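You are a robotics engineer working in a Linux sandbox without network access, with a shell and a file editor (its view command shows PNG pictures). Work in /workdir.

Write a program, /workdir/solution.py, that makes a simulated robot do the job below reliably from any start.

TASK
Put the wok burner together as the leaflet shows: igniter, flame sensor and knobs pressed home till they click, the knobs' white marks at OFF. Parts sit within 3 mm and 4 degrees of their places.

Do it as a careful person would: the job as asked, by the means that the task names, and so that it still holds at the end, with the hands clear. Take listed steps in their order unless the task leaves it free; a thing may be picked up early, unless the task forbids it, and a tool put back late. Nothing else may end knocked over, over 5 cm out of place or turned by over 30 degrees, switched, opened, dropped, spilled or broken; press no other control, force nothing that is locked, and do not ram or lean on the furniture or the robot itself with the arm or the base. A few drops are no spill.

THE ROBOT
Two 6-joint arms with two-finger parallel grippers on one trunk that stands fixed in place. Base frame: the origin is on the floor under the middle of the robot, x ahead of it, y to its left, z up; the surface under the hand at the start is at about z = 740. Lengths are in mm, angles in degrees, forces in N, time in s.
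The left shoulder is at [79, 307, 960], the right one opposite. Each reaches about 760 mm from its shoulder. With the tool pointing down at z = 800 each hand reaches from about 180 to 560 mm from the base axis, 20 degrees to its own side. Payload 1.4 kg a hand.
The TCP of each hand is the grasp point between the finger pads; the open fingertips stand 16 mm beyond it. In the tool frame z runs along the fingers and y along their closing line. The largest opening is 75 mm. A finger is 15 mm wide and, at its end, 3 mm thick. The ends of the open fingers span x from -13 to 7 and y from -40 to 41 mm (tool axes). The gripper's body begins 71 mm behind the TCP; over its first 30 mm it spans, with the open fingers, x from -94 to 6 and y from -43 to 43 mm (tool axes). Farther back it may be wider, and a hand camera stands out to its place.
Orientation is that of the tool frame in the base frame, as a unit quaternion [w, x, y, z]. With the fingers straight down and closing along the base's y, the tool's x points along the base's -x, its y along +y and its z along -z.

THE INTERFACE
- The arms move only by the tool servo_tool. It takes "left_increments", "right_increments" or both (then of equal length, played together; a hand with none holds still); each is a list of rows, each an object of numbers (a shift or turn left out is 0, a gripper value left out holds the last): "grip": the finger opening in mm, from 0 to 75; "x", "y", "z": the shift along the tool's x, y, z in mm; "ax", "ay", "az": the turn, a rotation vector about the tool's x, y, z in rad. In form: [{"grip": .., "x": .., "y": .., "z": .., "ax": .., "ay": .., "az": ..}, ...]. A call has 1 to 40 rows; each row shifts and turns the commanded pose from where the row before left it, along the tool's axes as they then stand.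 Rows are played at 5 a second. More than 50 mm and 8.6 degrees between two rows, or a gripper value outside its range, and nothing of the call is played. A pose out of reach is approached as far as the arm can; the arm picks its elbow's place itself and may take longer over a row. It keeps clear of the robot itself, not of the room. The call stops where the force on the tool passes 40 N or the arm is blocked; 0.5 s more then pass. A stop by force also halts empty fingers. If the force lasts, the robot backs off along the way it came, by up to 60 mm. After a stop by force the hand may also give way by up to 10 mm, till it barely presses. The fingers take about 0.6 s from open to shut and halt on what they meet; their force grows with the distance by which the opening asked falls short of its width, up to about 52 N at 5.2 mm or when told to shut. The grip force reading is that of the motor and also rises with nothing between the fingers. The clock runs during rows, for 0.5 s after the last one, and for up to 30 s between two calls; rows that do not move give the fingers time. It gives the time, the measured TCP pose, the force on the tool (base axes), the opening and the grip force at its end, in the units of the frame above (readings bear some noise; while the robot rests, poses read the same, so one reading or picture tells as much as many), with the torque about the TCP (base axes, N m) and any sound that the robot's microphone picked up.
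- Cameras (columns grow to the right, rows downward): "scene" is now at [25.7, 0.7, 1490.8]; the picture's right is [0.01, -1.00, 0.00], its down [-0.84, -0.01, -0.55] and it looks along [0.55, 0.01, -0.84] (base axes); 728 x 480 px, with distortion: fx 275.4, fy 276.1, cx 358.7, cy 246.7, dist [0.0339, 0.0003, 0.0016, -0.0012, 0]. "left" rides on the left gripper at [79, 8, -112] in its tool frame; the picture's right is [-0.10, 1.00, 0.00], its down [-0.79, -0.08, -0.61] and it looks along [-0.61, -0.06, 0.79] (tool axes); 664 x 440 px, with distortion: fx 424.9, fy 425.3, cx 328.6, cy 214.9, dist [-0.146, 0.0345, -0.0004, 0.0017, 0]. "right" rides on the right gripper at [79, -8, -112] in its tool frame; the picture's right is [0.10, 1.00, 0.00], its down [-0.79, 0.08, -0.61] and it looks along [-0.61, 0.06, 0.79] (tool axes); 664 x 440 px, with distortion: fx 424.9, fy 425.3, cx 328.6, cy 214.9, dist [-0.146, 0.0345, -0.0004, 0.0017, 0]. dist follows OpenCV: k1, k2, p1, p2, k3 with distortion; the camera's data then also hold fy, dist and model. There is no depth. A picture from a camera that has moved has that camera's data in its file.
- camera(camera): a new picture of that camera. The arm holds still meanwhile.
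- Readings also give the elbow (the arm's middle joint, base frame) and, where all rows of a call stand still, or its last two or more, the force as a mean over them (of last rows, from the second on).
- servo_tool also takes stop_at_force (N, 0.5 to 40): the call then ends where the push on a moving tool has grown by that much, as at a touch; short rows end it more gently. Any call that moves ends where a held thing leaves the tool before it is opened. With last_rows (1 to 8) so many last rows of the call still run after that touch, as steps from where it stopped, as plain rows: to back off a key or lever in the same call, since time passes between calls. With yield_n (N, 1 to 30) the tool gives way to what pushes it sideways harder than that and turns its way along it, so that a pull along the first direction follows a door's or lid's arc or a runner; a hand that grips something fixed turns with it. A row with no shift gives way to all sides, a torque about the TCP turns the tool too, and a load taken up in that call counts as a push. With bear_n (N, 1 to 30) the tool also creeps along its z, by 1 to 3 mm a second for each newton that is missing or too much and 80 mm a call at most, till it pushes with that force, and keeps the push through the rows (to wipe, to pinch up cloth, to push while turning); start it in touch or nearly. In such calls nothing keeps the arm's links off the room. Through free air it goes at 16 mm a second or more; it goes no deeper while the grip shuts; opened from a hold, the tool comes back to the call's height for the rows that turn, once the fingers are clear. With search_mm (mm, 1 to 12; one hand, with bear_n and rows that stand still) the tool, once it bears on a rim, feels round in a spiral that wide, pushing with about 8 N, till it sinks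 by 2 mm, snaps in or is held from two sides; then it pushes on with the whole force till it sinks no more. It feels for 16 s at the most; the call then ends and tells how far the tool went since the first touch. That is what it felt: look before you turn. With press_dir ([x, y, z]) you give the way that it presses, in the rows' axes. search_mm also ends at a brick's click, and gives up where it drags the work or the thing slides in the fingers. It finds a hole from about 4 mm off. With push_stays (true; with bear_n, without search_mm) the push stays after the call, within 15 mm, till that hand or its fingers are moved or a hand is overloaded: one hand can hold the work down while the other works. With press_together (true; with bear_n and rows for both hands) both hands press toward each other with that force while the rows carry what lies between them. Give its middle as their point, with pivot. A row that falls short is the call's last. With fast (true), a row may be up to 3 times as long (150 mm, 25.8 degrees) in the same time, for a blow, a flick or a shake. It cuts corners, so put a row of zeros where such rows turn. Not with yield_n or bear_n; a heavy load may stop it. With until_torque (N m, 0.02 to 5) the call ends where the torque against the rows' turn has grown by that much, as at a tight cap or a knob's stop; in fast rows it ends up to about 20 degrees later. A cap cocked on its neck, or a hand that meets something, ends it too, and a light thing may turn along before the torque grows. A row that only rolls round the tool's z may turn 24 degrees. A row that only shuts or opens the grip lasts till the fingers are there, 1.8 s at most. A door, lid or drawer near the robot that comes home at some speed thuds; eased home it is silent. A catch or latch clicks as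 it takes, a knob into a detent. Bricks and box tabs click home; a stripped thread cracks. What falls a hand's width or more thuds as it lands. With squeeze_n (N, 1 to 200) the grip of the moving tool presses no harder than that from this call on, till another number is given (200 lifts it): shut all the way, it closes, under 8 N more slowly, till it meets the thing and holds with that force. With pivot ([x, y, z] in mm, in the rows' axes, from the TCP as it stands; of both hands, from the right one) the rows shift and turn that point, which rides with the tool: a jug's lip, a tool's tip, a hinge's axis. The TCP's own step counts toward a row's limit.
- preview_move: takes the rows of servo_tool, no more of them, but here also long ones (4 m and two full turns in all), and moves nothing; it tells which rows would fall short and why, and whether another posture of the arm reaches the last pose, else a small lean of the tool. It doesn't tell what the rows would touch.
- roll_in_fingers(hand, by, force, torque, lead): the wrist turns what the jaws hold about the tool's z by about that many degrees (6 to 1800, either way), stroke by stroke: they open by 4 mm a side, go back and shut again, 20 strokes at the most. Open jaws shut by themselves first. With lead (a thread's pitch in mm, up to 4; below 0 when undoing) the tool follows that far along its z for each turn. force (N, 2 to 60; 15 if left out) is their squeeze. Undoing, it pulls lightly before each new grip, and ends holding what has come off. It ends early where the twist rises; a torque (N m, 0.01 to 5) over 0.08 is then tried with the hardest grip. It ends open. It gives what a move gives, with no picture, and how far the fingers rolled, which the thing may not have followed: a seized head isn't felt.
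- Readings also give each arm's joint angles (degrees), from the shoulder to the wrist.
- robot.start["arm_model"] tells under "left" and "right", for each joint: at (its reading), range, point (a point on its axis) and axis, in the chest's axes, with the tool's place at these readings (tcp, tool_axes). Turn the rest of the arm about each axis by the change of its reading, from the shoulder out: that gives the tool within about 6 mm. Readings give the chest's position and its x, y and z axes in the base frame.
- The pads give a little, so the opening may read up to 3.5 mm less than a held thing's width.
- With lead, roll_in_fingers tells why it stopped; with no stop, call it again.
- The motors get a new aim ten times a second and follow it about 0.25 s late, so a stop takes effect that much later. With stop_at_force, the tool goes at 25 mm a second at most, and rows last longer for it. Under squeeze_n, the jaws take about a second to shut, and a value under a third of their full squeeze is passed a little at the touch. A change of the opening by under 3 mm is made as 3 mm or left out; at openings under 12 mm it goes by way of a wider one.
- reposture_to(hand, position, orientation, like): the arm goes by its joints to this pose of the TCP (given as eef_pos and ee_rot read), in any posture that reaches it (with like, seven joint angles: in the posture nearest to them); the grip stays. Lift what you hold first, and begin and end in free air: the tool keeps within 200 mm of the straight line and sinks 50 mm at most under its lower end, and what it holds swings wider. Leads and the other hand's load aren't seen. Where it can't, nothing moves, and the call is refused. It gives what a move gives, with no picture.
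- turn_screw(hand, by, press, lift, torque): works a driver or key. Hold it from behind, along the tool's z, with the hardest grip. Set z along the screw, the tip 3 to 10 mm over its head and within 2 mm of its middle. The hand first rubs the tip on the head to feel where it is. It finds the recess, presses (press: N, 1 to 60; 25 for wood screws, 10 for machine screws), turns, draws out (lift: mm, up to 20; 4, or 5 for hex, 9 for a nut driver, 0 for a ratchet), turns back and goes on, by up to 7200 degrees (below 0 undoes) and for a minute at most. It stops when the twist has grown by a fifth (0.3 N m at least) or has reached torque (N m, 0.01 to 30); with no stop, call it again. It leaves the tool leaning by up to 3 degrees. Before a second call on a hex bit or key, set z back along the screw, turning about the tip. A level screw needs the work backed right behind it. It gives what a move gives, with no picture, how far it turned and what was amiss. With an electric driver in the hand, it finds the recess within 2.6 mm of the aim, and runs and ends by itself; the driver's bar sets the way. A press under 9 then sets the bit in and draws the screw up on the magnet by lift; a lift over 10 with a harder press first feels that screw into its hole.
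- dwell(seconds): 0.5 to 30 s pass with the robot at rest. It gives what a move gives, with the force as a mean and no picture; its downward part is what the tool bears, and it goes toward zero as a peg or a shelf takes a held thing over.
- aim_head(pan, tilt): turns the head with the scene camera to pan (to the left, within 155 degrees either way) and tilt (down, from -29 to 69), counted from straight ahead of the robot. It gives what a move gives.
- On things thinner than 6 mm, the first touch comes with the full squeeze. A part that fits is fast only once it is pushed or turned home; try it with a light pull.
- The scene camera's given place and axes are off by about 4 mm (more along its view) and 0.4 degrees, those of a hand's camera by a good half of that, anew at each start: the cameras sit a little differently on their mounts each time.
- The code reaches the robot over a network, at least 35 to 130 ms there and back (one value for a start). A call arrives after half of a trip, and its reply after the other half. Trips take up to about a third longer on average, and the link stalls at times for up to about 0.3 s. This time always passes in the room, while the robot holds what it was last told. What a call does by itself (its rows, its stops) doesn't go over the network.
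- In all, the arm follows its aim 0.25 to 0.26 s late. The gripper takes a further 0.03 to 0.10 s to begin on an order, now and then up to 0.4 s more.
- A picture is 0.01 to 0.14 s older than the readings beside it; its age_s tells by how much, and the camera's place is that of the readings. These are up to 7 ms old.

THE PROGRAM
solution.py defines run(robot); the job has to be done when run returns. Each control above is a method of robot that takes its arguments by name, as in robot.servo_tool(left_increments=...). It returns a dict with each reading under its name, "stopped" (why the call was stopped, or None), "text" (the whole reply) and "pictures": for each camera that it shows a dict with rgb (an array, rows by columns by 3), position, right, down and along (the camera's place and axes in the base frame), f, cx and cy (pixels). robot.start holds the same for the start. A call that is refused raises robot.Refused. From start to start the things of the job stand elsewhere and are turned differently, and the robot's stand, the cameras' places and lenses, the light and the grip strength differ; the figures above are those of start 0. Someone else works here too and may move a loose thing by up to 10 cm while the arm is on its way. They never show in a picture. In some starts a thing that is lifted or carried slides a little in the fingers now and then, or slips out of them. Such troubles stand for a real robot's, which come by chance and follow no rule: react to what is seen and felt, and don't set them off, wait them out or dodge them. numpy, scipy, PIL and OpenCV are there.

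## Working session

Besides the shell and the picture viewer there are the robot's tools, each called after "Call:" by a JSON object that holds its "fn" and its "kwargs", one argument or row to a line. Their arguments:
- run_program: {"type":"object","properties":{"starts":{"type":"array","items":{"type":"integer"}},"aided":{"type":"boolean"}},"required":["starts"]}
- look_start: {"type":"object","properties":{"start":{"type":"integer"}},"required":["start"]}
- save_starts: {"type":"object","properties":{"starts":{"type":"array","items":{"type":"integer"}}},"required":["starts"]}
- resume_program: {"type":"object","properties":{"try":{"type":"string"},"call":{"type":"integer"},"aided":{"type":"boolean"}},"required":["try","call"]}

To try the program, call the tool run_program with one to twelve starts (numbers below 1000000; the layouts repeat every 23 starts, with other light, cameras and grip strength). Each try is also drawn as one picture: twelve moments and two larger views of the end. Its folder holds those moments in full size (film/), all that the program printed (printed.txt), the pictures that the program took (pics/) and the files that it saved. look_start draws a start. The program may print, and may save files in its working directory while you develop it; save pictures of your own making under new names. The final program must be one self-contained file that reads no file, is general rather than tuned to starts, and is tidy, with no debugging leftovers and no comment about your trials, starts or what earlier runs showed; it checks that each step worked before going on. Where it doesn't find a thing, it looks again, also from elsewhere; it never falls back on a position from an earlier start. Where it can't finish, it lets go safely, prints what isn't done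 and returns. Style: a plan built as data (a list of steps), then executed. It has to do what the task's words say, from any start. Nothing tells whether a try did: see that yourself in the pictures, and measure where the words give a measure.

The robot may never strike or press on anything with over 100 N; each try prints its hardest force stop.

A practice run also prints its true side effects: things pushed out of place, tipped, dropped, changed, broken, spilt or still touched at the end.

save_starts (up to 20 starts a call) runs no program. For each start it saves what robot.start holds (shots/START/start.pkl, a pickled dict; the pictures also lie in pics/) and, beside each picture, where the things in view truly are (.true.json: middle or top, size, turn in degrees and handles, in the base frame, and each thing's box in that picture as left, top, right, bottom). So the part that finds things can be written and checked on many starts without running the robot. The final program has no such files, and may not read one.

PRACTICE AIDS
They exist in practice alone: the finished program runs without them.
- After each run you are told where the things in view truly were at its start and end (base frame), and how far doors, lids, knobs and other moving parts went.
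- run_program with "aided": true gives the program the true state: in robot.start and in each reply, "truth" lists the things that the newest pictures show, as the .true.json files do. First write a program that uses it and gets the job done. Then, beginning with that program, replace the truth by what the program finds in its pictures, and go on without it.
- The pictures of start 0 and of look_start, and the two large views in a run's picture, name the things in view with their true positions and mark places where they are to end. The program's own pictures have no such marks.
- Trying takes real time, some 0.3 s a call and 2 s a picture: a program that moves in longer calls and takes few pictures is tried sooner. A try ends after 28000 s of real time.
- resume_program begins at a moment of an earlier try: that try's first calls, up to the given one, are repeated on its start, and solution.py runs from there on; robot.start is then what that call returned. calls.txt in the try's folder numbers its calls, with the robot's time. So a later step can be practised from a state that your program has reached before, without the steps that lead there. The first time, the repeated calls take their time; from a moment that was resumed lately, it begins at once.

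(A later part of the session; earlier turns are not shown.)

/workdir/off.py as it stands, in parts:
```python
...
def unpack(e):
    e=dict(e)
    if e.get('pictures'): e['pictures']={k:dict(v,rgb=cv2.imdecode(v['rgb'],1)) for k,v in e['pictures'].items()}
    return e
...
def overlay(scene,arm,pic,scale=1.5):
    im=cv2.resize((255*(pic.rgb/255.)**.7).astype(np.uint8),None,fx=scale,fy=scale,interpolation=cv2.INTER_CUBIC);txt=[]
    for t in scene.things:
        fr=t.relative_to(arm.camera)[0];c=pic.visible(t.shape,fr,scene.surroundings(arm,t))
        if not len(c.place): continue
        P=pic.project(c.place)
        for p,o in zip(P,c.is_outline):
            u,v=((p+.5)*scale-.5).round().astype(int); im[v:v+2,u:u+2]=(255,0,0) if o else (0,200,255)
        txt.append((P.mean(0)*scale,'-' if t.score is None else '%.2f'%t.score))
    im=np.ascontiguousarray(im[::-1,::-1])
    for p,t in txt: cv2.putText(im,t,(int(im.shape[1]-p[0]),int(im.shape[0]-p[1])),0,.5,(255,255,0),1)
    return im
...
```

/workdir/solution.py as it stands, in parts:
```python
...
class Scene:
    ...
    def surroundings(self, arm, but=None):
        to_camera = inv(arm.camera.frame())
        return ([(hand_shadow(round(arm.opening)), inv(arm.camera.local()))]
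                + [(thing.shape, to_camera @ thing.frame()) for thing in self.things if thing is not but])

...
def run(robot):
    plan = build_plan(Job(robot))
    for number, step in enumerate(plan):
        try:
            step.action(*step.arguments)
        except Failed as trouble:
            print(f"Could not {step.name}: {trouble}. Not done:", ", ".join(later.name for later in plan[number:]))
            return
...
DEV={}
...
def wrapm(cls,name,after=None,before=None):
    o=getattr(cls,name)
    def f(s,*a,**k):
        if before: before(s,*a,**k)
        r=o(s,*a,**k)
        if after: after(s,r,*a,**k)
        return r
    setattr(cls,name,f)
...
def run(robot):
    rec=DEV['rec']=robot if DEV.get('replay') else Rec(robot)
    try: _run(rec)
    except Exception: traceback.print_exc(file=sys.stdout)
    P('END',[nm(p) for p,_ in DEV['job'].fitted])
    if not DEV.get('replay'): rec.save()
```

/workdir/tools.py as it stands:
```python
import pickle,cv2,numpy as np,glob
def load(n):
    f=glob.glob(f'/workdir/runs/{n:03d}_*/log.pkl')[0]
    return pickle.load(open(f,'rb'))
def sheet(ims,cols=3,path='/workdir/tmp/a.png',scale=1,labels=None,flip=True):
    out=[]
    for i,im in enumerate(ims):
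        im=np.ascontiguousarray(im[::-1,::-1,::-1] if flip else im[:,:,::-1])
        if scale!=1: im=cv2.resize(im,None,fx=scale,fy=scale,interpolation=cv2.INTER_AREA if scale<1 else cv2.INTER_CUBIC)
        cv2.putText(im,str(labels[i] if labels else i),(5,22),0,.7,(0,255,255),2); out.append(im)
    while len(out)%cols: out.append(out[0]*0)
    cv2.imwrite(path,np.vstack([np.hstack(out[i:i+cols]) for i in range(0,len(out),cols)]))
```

Call:
{"fn": "run_program", "kwargs": {
  "starts": [1],
  "aided": true
}}

```text
start 1: the program ran to its end; ended at 532 s after 252 calls; force stops 1, the hardest at 40 N; side effects: none; picture: runs/014_start1/film.png
truly, at the start (base frame, mm): wok burner base middle [605.0, -4.0, 783.0], turned -93.0 degrees; burner body middle [535.0, 261.0, 762.0], turned -90.0 degrees; outer crown middle [375.0, 260.0, 752.0], turned -90.0 degrees; outer cap ring middle [454.0, 383.0, 750.0], turned -90.0 degrees; inner crown middle [564.0, 396.0, 758.0], turned -90.0 degrees; inner cap middle [339.0, 395.0, 751.0], turned -90.0 degrees; pan support middle [410.0, -248.0, 777.0], turned -90.0 degrees; pan support middle [410.0, -368.0, 777.0], turned -90.0 degrees; pan support middle [485.0, -248.0, 777.0], turned -90.0 degrees; pan support middle [485.0, -368.0, 777.0], turned -90.0 degrees; igniter pin middle [340.0, -245.0, 765.0], turned -90.0 degrees; flame sensor middle [340.0, -345.0, 765.0], turned -90.0 degrees; gas knob middle [561.0, -288.0, 759.0], turned -119.0 degrees; gas knob middle [648.0, -298.0, 755.0], turned -134.0 degrees; burner parts tray middle [445.0, -305.0, 750.0], turned -90.0 degrees; burner parts tray middle [449.0, 315.0, 745.0], turned -90.0 degrees
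truly, at the end (base frame, mm): wok burner base middle [392.0, 2.0, 783.0], turned -92.0 degrees; burner body middle [535.0, 261.0, 762.0], turned -90.0 degrees; outer crown middle [375.0, 260.0, 752.0], turned -90.0 degrees; outer cap ring middle [454.0, 383.0, 750.0], turned -90.0 degrees; inner crown middle [564.0, 396.0, 758.0], turned -90.0 degrees; inner cap middle [339.0, 395.0, 751.0], turned -90.0 degrees; pan support middle [410.0, -248.0, 777.0], turned -90.0 degrees; pan support middle [410.0, -368.0, 777.0], turned -90.0 degrees; pan support middle [485.0, -248.0, 777.0], turned -90.0 degrees; pan support middle [485.0, -368.0, 777.0], turned -90.0 degrees; igniter pin middle [404.0, 51.0, 831.0], turned -47.0 degrees; flame sensor middle [340.0, -345.0, 765.0], turned -90.0 degrees; gas knob middle [561.0, -288.0, 759.0], turned -119.0 degrees; gas knob middle [648.0, -298.0, 755.0], turned -134.0 degrees; burner parts tray middle [449.0, 315.0, 745.0], turned -90.0 degrees; burner parts tray middle [445.0, -305.0, 750.0], turned -90.0 degrees
    look l f0.65 panrt0.09 base0.50
205  427   released [ -64.2 -206.9  -71. ] tilt 0.1 yaw 90.7
208  433    look l f0.60 tray0.89 outwn0.97 panrt0.15 burdy0.91
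208  433    found []
210  436    look l f0.69 tray0.89 outwn0.96 innap0.96 panrt0.01 burdy0.92 outng0.93
210  436    found []
212  440    look l f0.52 tray0.49 outwn0.97 panrt0.00 base0.88
212  440    found []
215  450    look r f0.96 tray0.90 base0.86 knoob0.90 knoob0.92
215  450    found []
217  454    look r f0.96 tray0.89 panrt0.95 knoob0.88 knoob0.92
217  454    found []
219  459    look r f0.96 tray0.97 flaor0.90 panrt0.89 base0.87
219  459    found []
222  467    look l f0.96 tray0.95 burdy0.97 innwn0.88
222  467    found []
224  470    look l f0.96 tray0.94 burdy0.96 innwn0.94 outng0.88 base0.75
224  470    found []
226  475    look l f0.92 tray0.79 outwn0.97 innap0.97 panrt0.12 outng0.69 base0.82
226  475    found []
229  482    look r f0.81 tray0.93 panrt0.95 flaor0.83 panrt0.78 base0.89
229  482    found []
231  485    look r f0.68 tray0.90 panrt0.93 panrt0.81 panrt0.96 base0.86 knoob0.94
231  485    found []
233  489    look r f0.62 tray0.89 panrt0.97 panrt0.96 panrt0.97 base0.72 knoob0.97
233  489    found []
235  493    look r f0.89 outwn0.85 tray0.96 panrt0.97 panrt0.94 panrt0.95 base0.85 knoob0.96 knoob0.90
235  493    found []
237  498    look r f0.96 tray0.96 panrt0.95 flaor0.74 panrt0.95 panrt0.95 knoob0.93 knoob0.85
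237  498    found []
239  502    look r f0.96 tray0.93 knoob0.86 knoob0.76
239  502    found []
242  510    look l f0.92 tray0.82 outwn0.97 innap0.97 panrt0.73 burdy0.88 outng0.80 base0.70
242  510    found []
244  514    look l f0.87 tray0.95 outwn0.88 burdy0.97 innwn0.90 outng0.79
244  514    found []
246  518    look l f0.96 tray0.95 outwn0.87 innap0.89 burdy0.96 innwn0.95 outng0.91 base0.77
246  518    found []
248  522    look l f0.96 tray0.92 outwn0.93 innap0.93 burdy0.97 innwn0.96 outng0.82
248  522    found []
250  526    look l f0.94 tray0.92 outwn0.93 burdy0.97 innwn0.93 outng0.94 panrt0.89 base0.68
250  526    found []
252  531    look l f0.96 tray0.86 burdy0.83
252  531    found []
Could not fit the igniter: the igniter is nowhere to be seen. Not done: fit the igniter, fit the flame sensor, fit the burner body, fit the outer crown, fit the outer cap ring, fit the inner crown, fit the inner cap, fit the pan support, fit the pan support, fit the pan support, fit the pan support, fit the knob, fit the knob, put the base back, clear the hands
252  531 END []
```

```bash
cd /workdir && head -110 runs/014_start1/printed.txt | cut -c1-230
```

```text
  4    8    look l f0.88 
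  4    8    found [('tray', [442.0, 325.0, 740.0], np.float64(0.94))]
  6   12    look l f0.94 tray0.84
  6   12    found [('outwn', [367.0, 261.0, 744.0], np.float64(0.98)), ('innap', [330.0, 397.0, 744.0], np.float64(0.97)), ('panrt', [216.0, 177.0, 740.0], np.float64(0.75))]
  8   24    look l f0.96 tray0.96 outwn0.93
  8   24    found [('burdy', [528.0, 263.0, 744.0], np.float64(0.96))]
 10   35    look l f0.95 tray0.92 outwn0.86 burdy0.96
 10   35    found [('outng', [443.0, 383.0, 744.0], np.float64(0.86)), ('innwn', [553.0, 396.0, 744.0], np.float64(0.97))]
 14   52    look r f0.53 tray0.69 burdy0.55
 14   52    found [('tray', [453.0, -316.0, 740.0], np.float64(0.92))]
 16   55    look r f0.81 tray0.93
 16   55    found [('igner', [345.0, -251.0, 744.0], np.float64(0.86)), ('flaor', [345.0, -352.0, 744.0], np.float64(0.88)), ('panrt', [415.0, -276.0, 744.0], np.float64(0.97)), ('panrt', [416.0, -398.0, 744.0], np.float64(0.78))]
 18   66    look r f0.62 tray0.92 panrt0.93 panrt0.84
 18   66    found [('panrt', [496.0, -275.0, 744.0], np.float64(0.97))]
 20   77    look r f0.64 tray0.89 panrt0.97 igner0.91 panrt0.96 panrt0.97
 20   77    found []
 23   90    look l f0.96 tray0.92 burdy0.95 tray0.62 panrt0.89 igner0.28 panrt0.83 panrt0.97
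 23   90    found [('base', [602.0, 7.0, 740.0], np.float64(0.96))]
 24   99 SLIDE [601.9   7.2 740.4] tilt 0.4 yaw -91.0 to [382.9  10.3 740. ] tilt 0.0 yaw -90.0
 25  100      reach_round l lag [-1.3  0.7 -0.2] F [-0.2  0.  -0.4]  [292.8 425.5 995.1]
 27  106    look l f0.93 tray0.58 panrt0.32 base0.89
 28  110    steer err [ 0.1 -1.9  1.5 -0.3 -0.2  0.3] lag [-0.5 -2.2 -1.3]
 29  110    look l f0.93 panrt0.37 base0.88
 34  115    steer err [ 0.1 -0.2  1.4 -0.1 -0.  -0. ] lag [-0.1 -0.6  0.9]
 35  116      pinch l lag [-0.3 -1.   1.1] F [0.  0.5 0. ]  [559.1  70.9 835.4]
 36  117      reach_round r lag [-1.2 -0.4 -0.4] F [1.8 0.1 0.7]  [ 275.2 -418.7  990.3]
 38  123    look r f0.78 tray0.64 innwn0.91 outng0.75 base0.84
 39  126    steer err [ 0.6 -1.5 -0.4 -0.4 -0.5 -0. ] lag [ 1.7  0.9 -0.4]
 40  126    look r f0.88 innwn0.79 base0.83
 45  132    steer err [-0.4 -0.5  0.6 -0.  -0.1  0. ] lag [-1.6  1.  -2.4]
 46  133      pinch r lag [-2.5  1.2 -2.6] F [ 0.5 -0.6  1.1]  [555.9 -79.6 821.8]
 47  136      slide_base l lag [-70.9  -1.5 -35.6] F [9.3 0.6 0.8]  [519.6  71.1 833.1]
 47  136      slide_base r lag [-75.6   1.9 -32.5] F [15.7  0.2 -0.3]  [517.2 -81.  818.4]
 48  139      slide_base l lag [-78.6   1.4 -39.1] F [12.3  2.8  1.4]  [473.3  73.6 832.6]
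 48  139      slide_base r lag [-83.2   3.4 -33.5] F [13.3 -2.6  0.4]  [470.5 -83.9 817.3]
 49  142      slide_base l lag [-84.6   2.7 -40.8] F [13.1  3.2  0.1]  [429.   76.5 832.9]
 49  142      slide_base r lag [-87.3   5.9 -31.5] F [13.8 -4.8  0.2]  [426.2 -84.4 817. ]
 50  145      slide_base l lag [-88.7   2.7 -41. ] F [17.3  4.7  0.9]  [383.9  79.  833.2]
 50  145      slide_base r lag [-88.4   9.2 -28.8] F [14.8 -7.1  0.3]  [381.6 -85.4 817.4]
 51  148      slide_base l lag [-92.4   1.2 -39. ] F [15.6  6.8  0.1]  [341.8  80.9 833.6]
 51  148      slide_base r lag [-87.5  14.7 -23.6] F [16.8 -8.5 -0.3]  [339.3 -86.3 817.6]
 52  151      slide_base l lag [-102.2   -3.1  -38.6] F [13.2  7.3  3.7]  [341.5  81.  833.5]
 52  151      slide_base r lag [-93.1  22.6 -20.7] F [15.4 -9.1  1.2]  [338.8 -86.  817.8]
 53  154      slide_base l lag [-6.6 -4.4 -1.7] F [2.  0.6 1.7]  [348.1  85.4 835.2]
 53  154      slide_base r lag [-5.5  1.6 -1.5] F [ 4.2  1.2 -0.3]  [344.3 -87.6 819.3]
 54  154      slide_base l lag [-7.5 -3.4 -2.6] F [-0.6  0.3  0.2]  [349.   84.4 836.1]
 55  156      slide_base r lag [-6.5  2.8 -1.3] F [-0.3 -1.6  0.6]  [345.3 -88.8 819.1]
 60  161    look l f0.93 tray0.55 panrt0.13 flaor0.77 panrt0.04 panrt0.84 base0.88
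 65  167    look r f0.87 tray0.82 innap0.91 innwn0.89 outng0.56 tray0.86 panrt0.85 base0.87
 65  167   slid [403.7   7.3 740.4] tilt 0.3 yaw -91.4
 67  178 SLIDE [403.7   7.3 740.4] tilt 0.3 yaw -91.4 to [382.9  10.3 740. ] tilt 0.0 yaw -90.0
 68  179      reach_round l lag [ 1.8 -0.8 -3.1] F [-0.6  0.1 -0.4]  [290.2 425.3 994.1]
 70  185    look l f0.88 tray0.77 panrt0.67 flaor0.76 panrt0.95 panrt0.61 base0.90
 72  188    steer err [-1.2 -1.4  0.1 -0.2  0.2  0.1] lag [-8.  -4.3 -0.4]
 73  188    look l f0.90 panrt0.75 panrt0.93 panrt0.82 base0.90
 79  195    steer err [ 0.2 -0.1  0.7 -0.1 -0.2 -0.2] lag [-8.4 -3.5 -1.5]
 80  196      pinch l lag [-9.  -4.3 -1.7] F [0.7 1.6 0.3]  [359.1  74.6 836.3]
 81  197      reach_round r lag [ 1.8  1.3 -4.2] F [-0.4 -0.4 -0.4]  [ 271.8 -428.1  992.7]
 83  202    look r f0.90 tray0.56 innap0.89 innwn0.48 outng0.38 base0.87
 86  207    steer err [-0.6 -1.3 -1.1 -0.1  0.2 -0.1] lag [-5.3  3.7 -2.4]
 87  207    look r f0.88 innwn0.71 outng0.13 base0.86
 90  211    steer err [-0.6 -0.1 -0.1 -0.4  0.1  0.2] lag [-4.3  5.5 -0.7]
 91  212      pinch r lag [-4.6  5.7 -0.6] F [ 0.8 -2.1 -0.3]  [356.6 -76.7 821.6]
 92  216      slide_base l lag [-65.7  18.9 -35.4] F [11.8 -3.3 -0.2]  [340.8  73.5 834.5]
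 92  216      slide_base r lag [-66.1  -5.3 -27.2] F [15.4  1.8  0. ]  [341.3 -77.7 819.8]
 93  218      slide_base l lag [-72.9  24.4 -40.3] F [12.5 -0.3  1.1]  [338.3  73.2 834.3]
 93  218      slide_base r lag [-71.2  -4.6 -28.3] F [12.7 -1.7  0. ]  [339.4 -77.3 819.6]
 94  221      slide_base l lag [-6.2 -3.  -1.7] F [-4.5  2.5  2.1]  [344.5  76.2 836. ]
 94  221      slide_base r lag [-3.9 -0.1 -2.1] F [ 6.9  3.4 -0.3]  [343.3 -77.2 821.7]
 95  223      slide_base l lag [-5.4 -2.2 -2.1] F [ 0.3 -0.5  0.2]  [343.7  75.4 836.4]
 96  224      slide_base r lag [-5.   0.9 -1.7] F [ 0.9  0.9 -1.9]  [344.4 -78.2 821.3]
101  229    look l f0.80 tray0.80 panrt0.00 flaor0.59 panrt0.06 panrt0.88 base0.89
106  235    look r f0.83 tray0.76 innap0.80 innwn0.89 outng0.49 base0.86
106  235   slid [390.9   8.9 740.5] tilt 0.3 yaw -90.8
106  235 TAKE igner [ 346. -240.  744.] right w 12 lean 15 last [-72.  30.  70.] cost 7
110  247    look r f0.71 tray0.79 panrt0.91 flaor0.67 igner0.81 panrt0.80 panrt0.87 base0.89
112  251    steer err [-0.4  0.5  2.5 -0.  -0.4 -0.2] lag [-2.1  5.5 -0.9]
113  251    look r f0.75 tray0.79 flaor0.75 igner0.73 panrt0.83
116  255    steer err [-0.3  0.6  1.  -0.1  0.  -0.1] lag [-3.4  5.4 -2.8]
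118  256    look r f0.75 tray0.68 flaor0.71 igner0.39
118  256   held: opening 10.6 vs plan [-0.7  0.1  1.1] tilt 0.3 yaw -0.2
121  265    look r f0.75 tray0.67 outwn0.97 innap0.95 burdy0.93 outng0.95 igner0.62 base0.71
121  265    load [ 5.   0.1 30.4] open 10.4 off [ 7.3  1.9 42.1] tilt 1.2 yaw 134.3
126  271    steer err [-0.6 -1.2  0.6 -0.2  0.1 -0.1] lag [-4.7  5.1  1.6]
127  271    look r f0.75 tray0.72 outwn0.95 innap0.95 burdy0.94 outng0.94 igner0.80 base0.74
127  271    load [10.2 -0.  31.2] open 10.4 off [ 2.7 -2.7 18. ] tilt 3.0 yaw 135.1
129  273    steer err [ 0.2 -0.2  0.8 -0.   0.1  0.2] lag [-2.8  6.3  6.9]
130  276      sink r lag [-5.2  4.2 -7.2] F [2.3 2.9 3.9] off [-2.8  2.5 12.3] tilt 1.3 yaw 134.7
131  279      sink r lag [ -8.3   1.5 -14.3] F [3.2 4.2 6.3] off [-2.4  2.9 12.1] tilt 1.3 yaw 135.0
132  282      sink r lag [ -8.9  -0.4 -17.1] F [2.3 1.6 5.9] off [-2.8  2.2 11.8] tilt 1.1 yaw 134.9
133  284      sink r lag [-10.6  -1.2 -20.2] F [2.6 1.8 7. ] off [-2.4  2.6 11.8] tilt 1.2 yaw 134.9
134  287      sink r lag [-11.5  -2.9 -23.1] F [2.2 1.9 7.7] off [-2.7  2.3 11.6] tilt 1.3 yaw 135.0
135  287    look r f0.75 tray0.75 outwn0.95 innap0.93 burdy0.95 outng0.95 igner0.55 base0.73
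135  287    load [10.4 -0.3 35.8] open 10.4 off [-4.   3.2  7.2] tilt 3.5 yaw 135.0
135  287   sink -> False
137  292    look r f0.75 tray0.69 outwn0.97 innap0.94 burdy0.95 innwn0.87 outng0.95 igner0.78 base0.72
137  292    load [ 1.1  0.6 37. ] open 10.4 off [-6.5 13.  29.2] tilt 14.3 yaw 135.5
147  304    steer err [27.8 24.8 -3.7 -0.1  0.2 -0.3] lag [-3.2  3.2  0.6]
148  304    look r f0.75 tray0.83 outwn0.97 innap0.95 igner0.65 base0.74
148  304    load [ 1.1  0.6 37. ] open 10.4 off [ 27.  -25.   23.3] tilt 0.5 yaw 134.9
158  313    steer err [24.6 25.8  5.1  0.4 -0.5 -0. ] lag [-3.8  4.6  4.2]
159  316      sink r lag [-3.   4.7  3.2] F [7.6 7.5 0.4] off [ 26.5 -25.6  -0.9] tilt 0.5 yaw 135.3
160  316    look r f0.75 outwn0.96 innap0.83 igner0.39 base0.75
160  316    load [ 1.1  0.6 37. ] open 10.4 off [ 28.5 -27.4  -3.8] tilt 0.1 yaw 135.3
160  316   sink -> True
igniter: a move was stopped: stopped in row 4 (right hand): the force on the tool passed its limit at 40 N (the readings are from after the stop); the commanded pose is now the measured one
166  323    look r f0.81 tray0.75 outwn0.97 innap0.97 outng0.88 igner0.85 base0.76
166  323   released [ 9.  -6.3  3.1] tilt 11.3 yaw 135.3
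166  323 TAKE igner [416.  73. 814.] left w 12 lean 5 last [-72.  30.  70.] cost 5
170  337    look l f0.83 tray0.72 burdy0.94 panrt0.93 igner0.22 base0.85
```

```bash
cd /workdir && ls runs/014_start1/ && cat > rp.py <<'E'
# exact replay: python rp.py RUN [START] [UPTO] -> tmp/ov/CALL.png overlays, tmp/st/CALL.pkl states (before each look)
import sys,glob,os,pickle,shutil,io
import off
from off import Replay
run_,start=int(sys.argv[1]),(int(sys.argv[2]) if len(sys.argv)>2 and sys.argv[2]!='-' else None)
upto=int(sys.argv[3]) if len(sys.argv)>3 else 10**9
d=glob.glob(f'/workdir/runs/{run_:03d}_start{"*" if start is None else start}')[0]
src=open(d+'/solution.py' if os.path.exists(d+'/solution.py') else f'/workdir/solution.py').read()
exec(compile(src,'sol','exec'))
for p in ('tmp/ov','tmp/st'): shutil.rmtree(p,ignore_errors=True);os.makedirs(p)
class Rp(Replay):
    t=0
    def __init__(s,*a):
        super().__init__(*a);s.full=s.log;s.log=[];s.Refused=KeyError
    def __getattr__(s,name):
        def f(**kw):
            n,k,e=s.full[len(s.log)]
            if len(s.log)>=upto: os._exit(0)
            assert n==name,(n,name,len(s.log))
            s.log.append(0);s.last=off.unpack(e);s.t=e.get('time_s',s.t);return s.last
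        return f
r=Rp(run_,start);DEV['replay']=True
G=globals()
class Pk(pickle.Pickler):
    def persistent_id(s,o):
        if isinstance(o,Rp): return ('robot',)
        if isinstance(o,(Shape,Kind)):
            for n,v in G.items():
                if n.isupper():
                    if v is o: return (n,)
                    if isinstance(v,Kind):
                        if v.shape is o: return (n,'shape')
                        if v.stored is o: return (n,'stored')
def before(s,arm,gripping=False):
    with open(f'tmp/st/{len(r.log)+1:04d}.pkl','wb') as f: Pk(f).dump((s,arm,gripping,r.full[len(r.log)][2]))
wrapm(Scene,'look',before=before)
def on_look(s,arm,pic):
    cv2.imwrite(f'tmp/ov/{len(r.log):04d}.png',off.overlay(s,arm,pic,2)[:,:,::-1])
DEV['on_look']=on_look
run(r)
E
python - <<'E'
s=open('/workdir/off.py').read()
s=s.replace("    for t in scene.things:\n","    for t in scene.things+([arm.fingers] if arm.fingers.shape and not arm.load else []):\n").replace("scene.surroundings(arm,t))","[] if t is arm.fingers else scene.surroundings(arm,t))")
s+='''
def state(n):
    G=globals()
    class U(pickle.Unpickler):
        def persistent_load(s,p):
            if p[0]=='robot': return None
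            return G[p[0]] if len(p)==1 else getattr(G[p[0]],p[1])
        def find_class(s,m,n): return G[n] if m=='__main__' else super().find_class(m,n)
    sc,arm,gr,e=U(open(f'/workdir/tmp/st/{n:04d}.pkl','rb')).load()
    class One:
        def camera(s,camera): return unpack(e)
    sc.robot=One();return sc,arm,gr
'''
open('/workdir/off.py','w').write(s)
E
cat > ov.py <<'E'
# python ov.py COLS SCALE [crop x0,y0,x1,y1] calls...
import sys,cv2,numpy as np
from tools import sheet
cols,scale=int(sys.argv[1]),float(sys.argv[2]);a=sys.argv[3:];crop=None
if ',' in a[0]: crop=list(map(int,a.pop(0).split(',')))
ims=[cv2.imread(f'/workdir/tmp/ov/{int(n):04d}.png')[:,:,::-1] for n in a]
if crop: ims=[i[crop[1]:crop[3],crop[0]:crop[2]] for i in ims]
sheet(ims,cols,flip=False,scale=scale,labels=a)
E
time python rp.py 14 - 170 | tail -3 | cut -c1-200; python ov.py 3 .48 14 16 110 113 118 121
```

```text
calls.txt
film
film.png
pics
printed.txt
rec.pkl
solution.py
166  323   released [ 9.  -6.3  3.1] tilt 11.3 yaw 135.3
166  323 TAKE igner [416.  73. 814.] left w 12 lean 5 last [-72.  30.  70.] cost 5
170  337    look l f0.83 tray0.72 burdy0.94 panrt0.93 igner0.22 base0.85
real	1m3.717s
user	1m6.301s
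sys	0m4.968s
```

View /workdir/tmp/a.png

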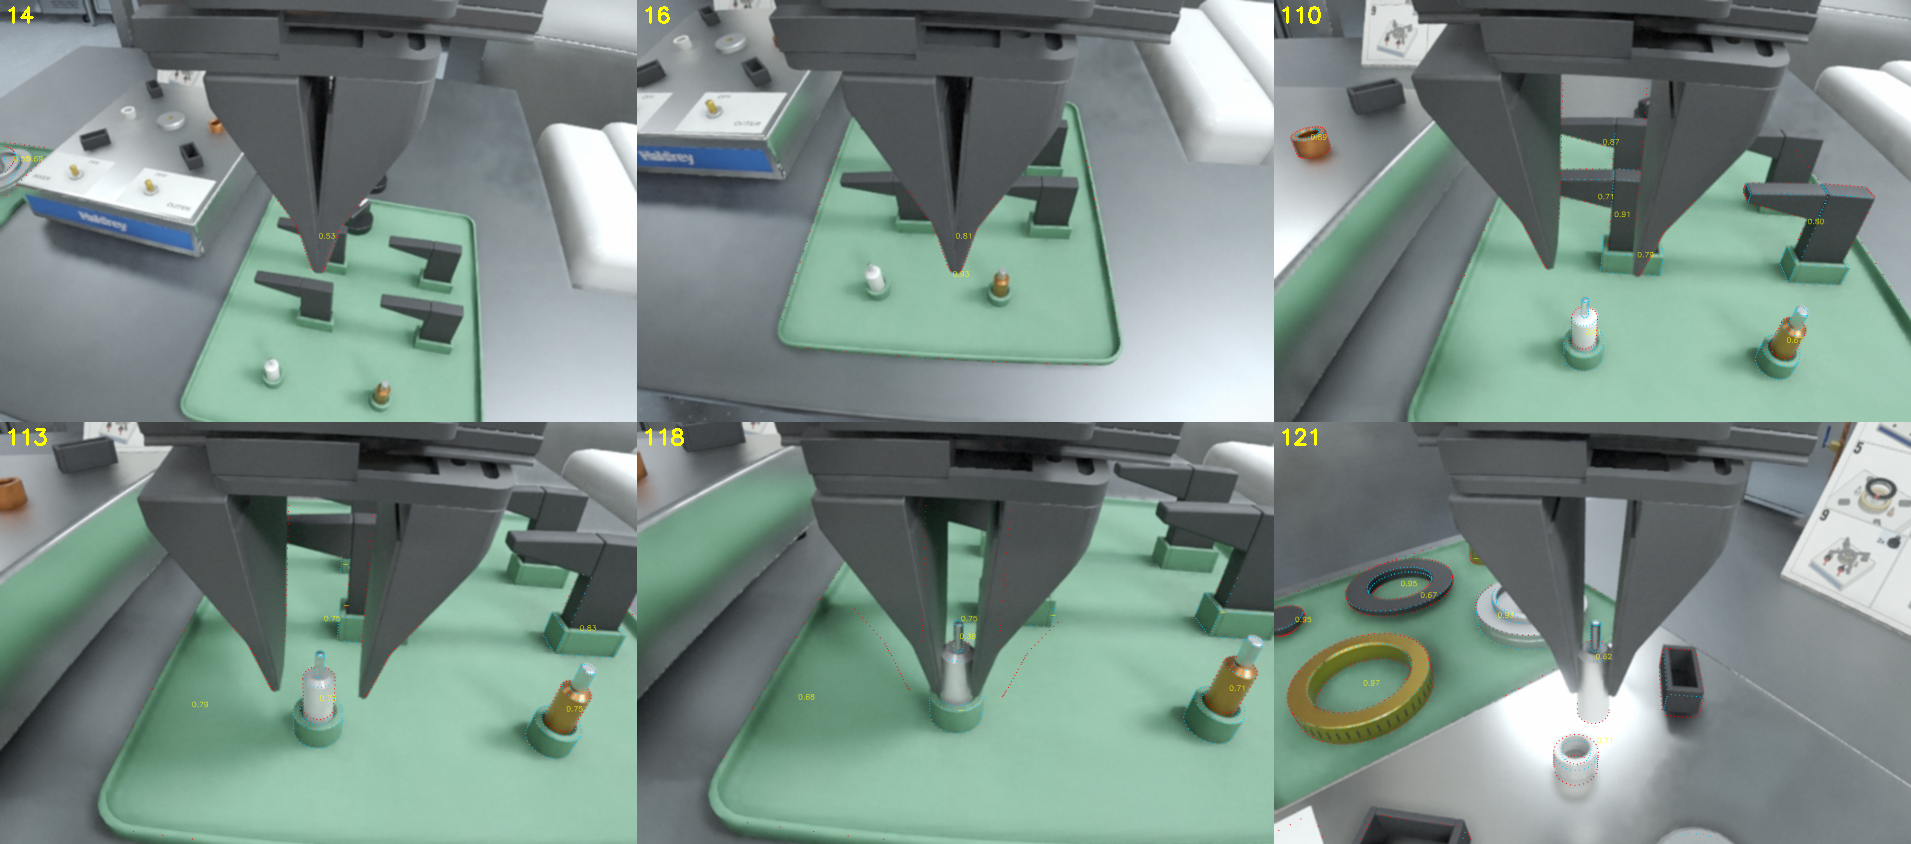

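```bash
cd /workdir && python ov.py 4 1.1 460,330,880,800 16 113 118 121 127 135 137 166
```

```text
(no output)
```

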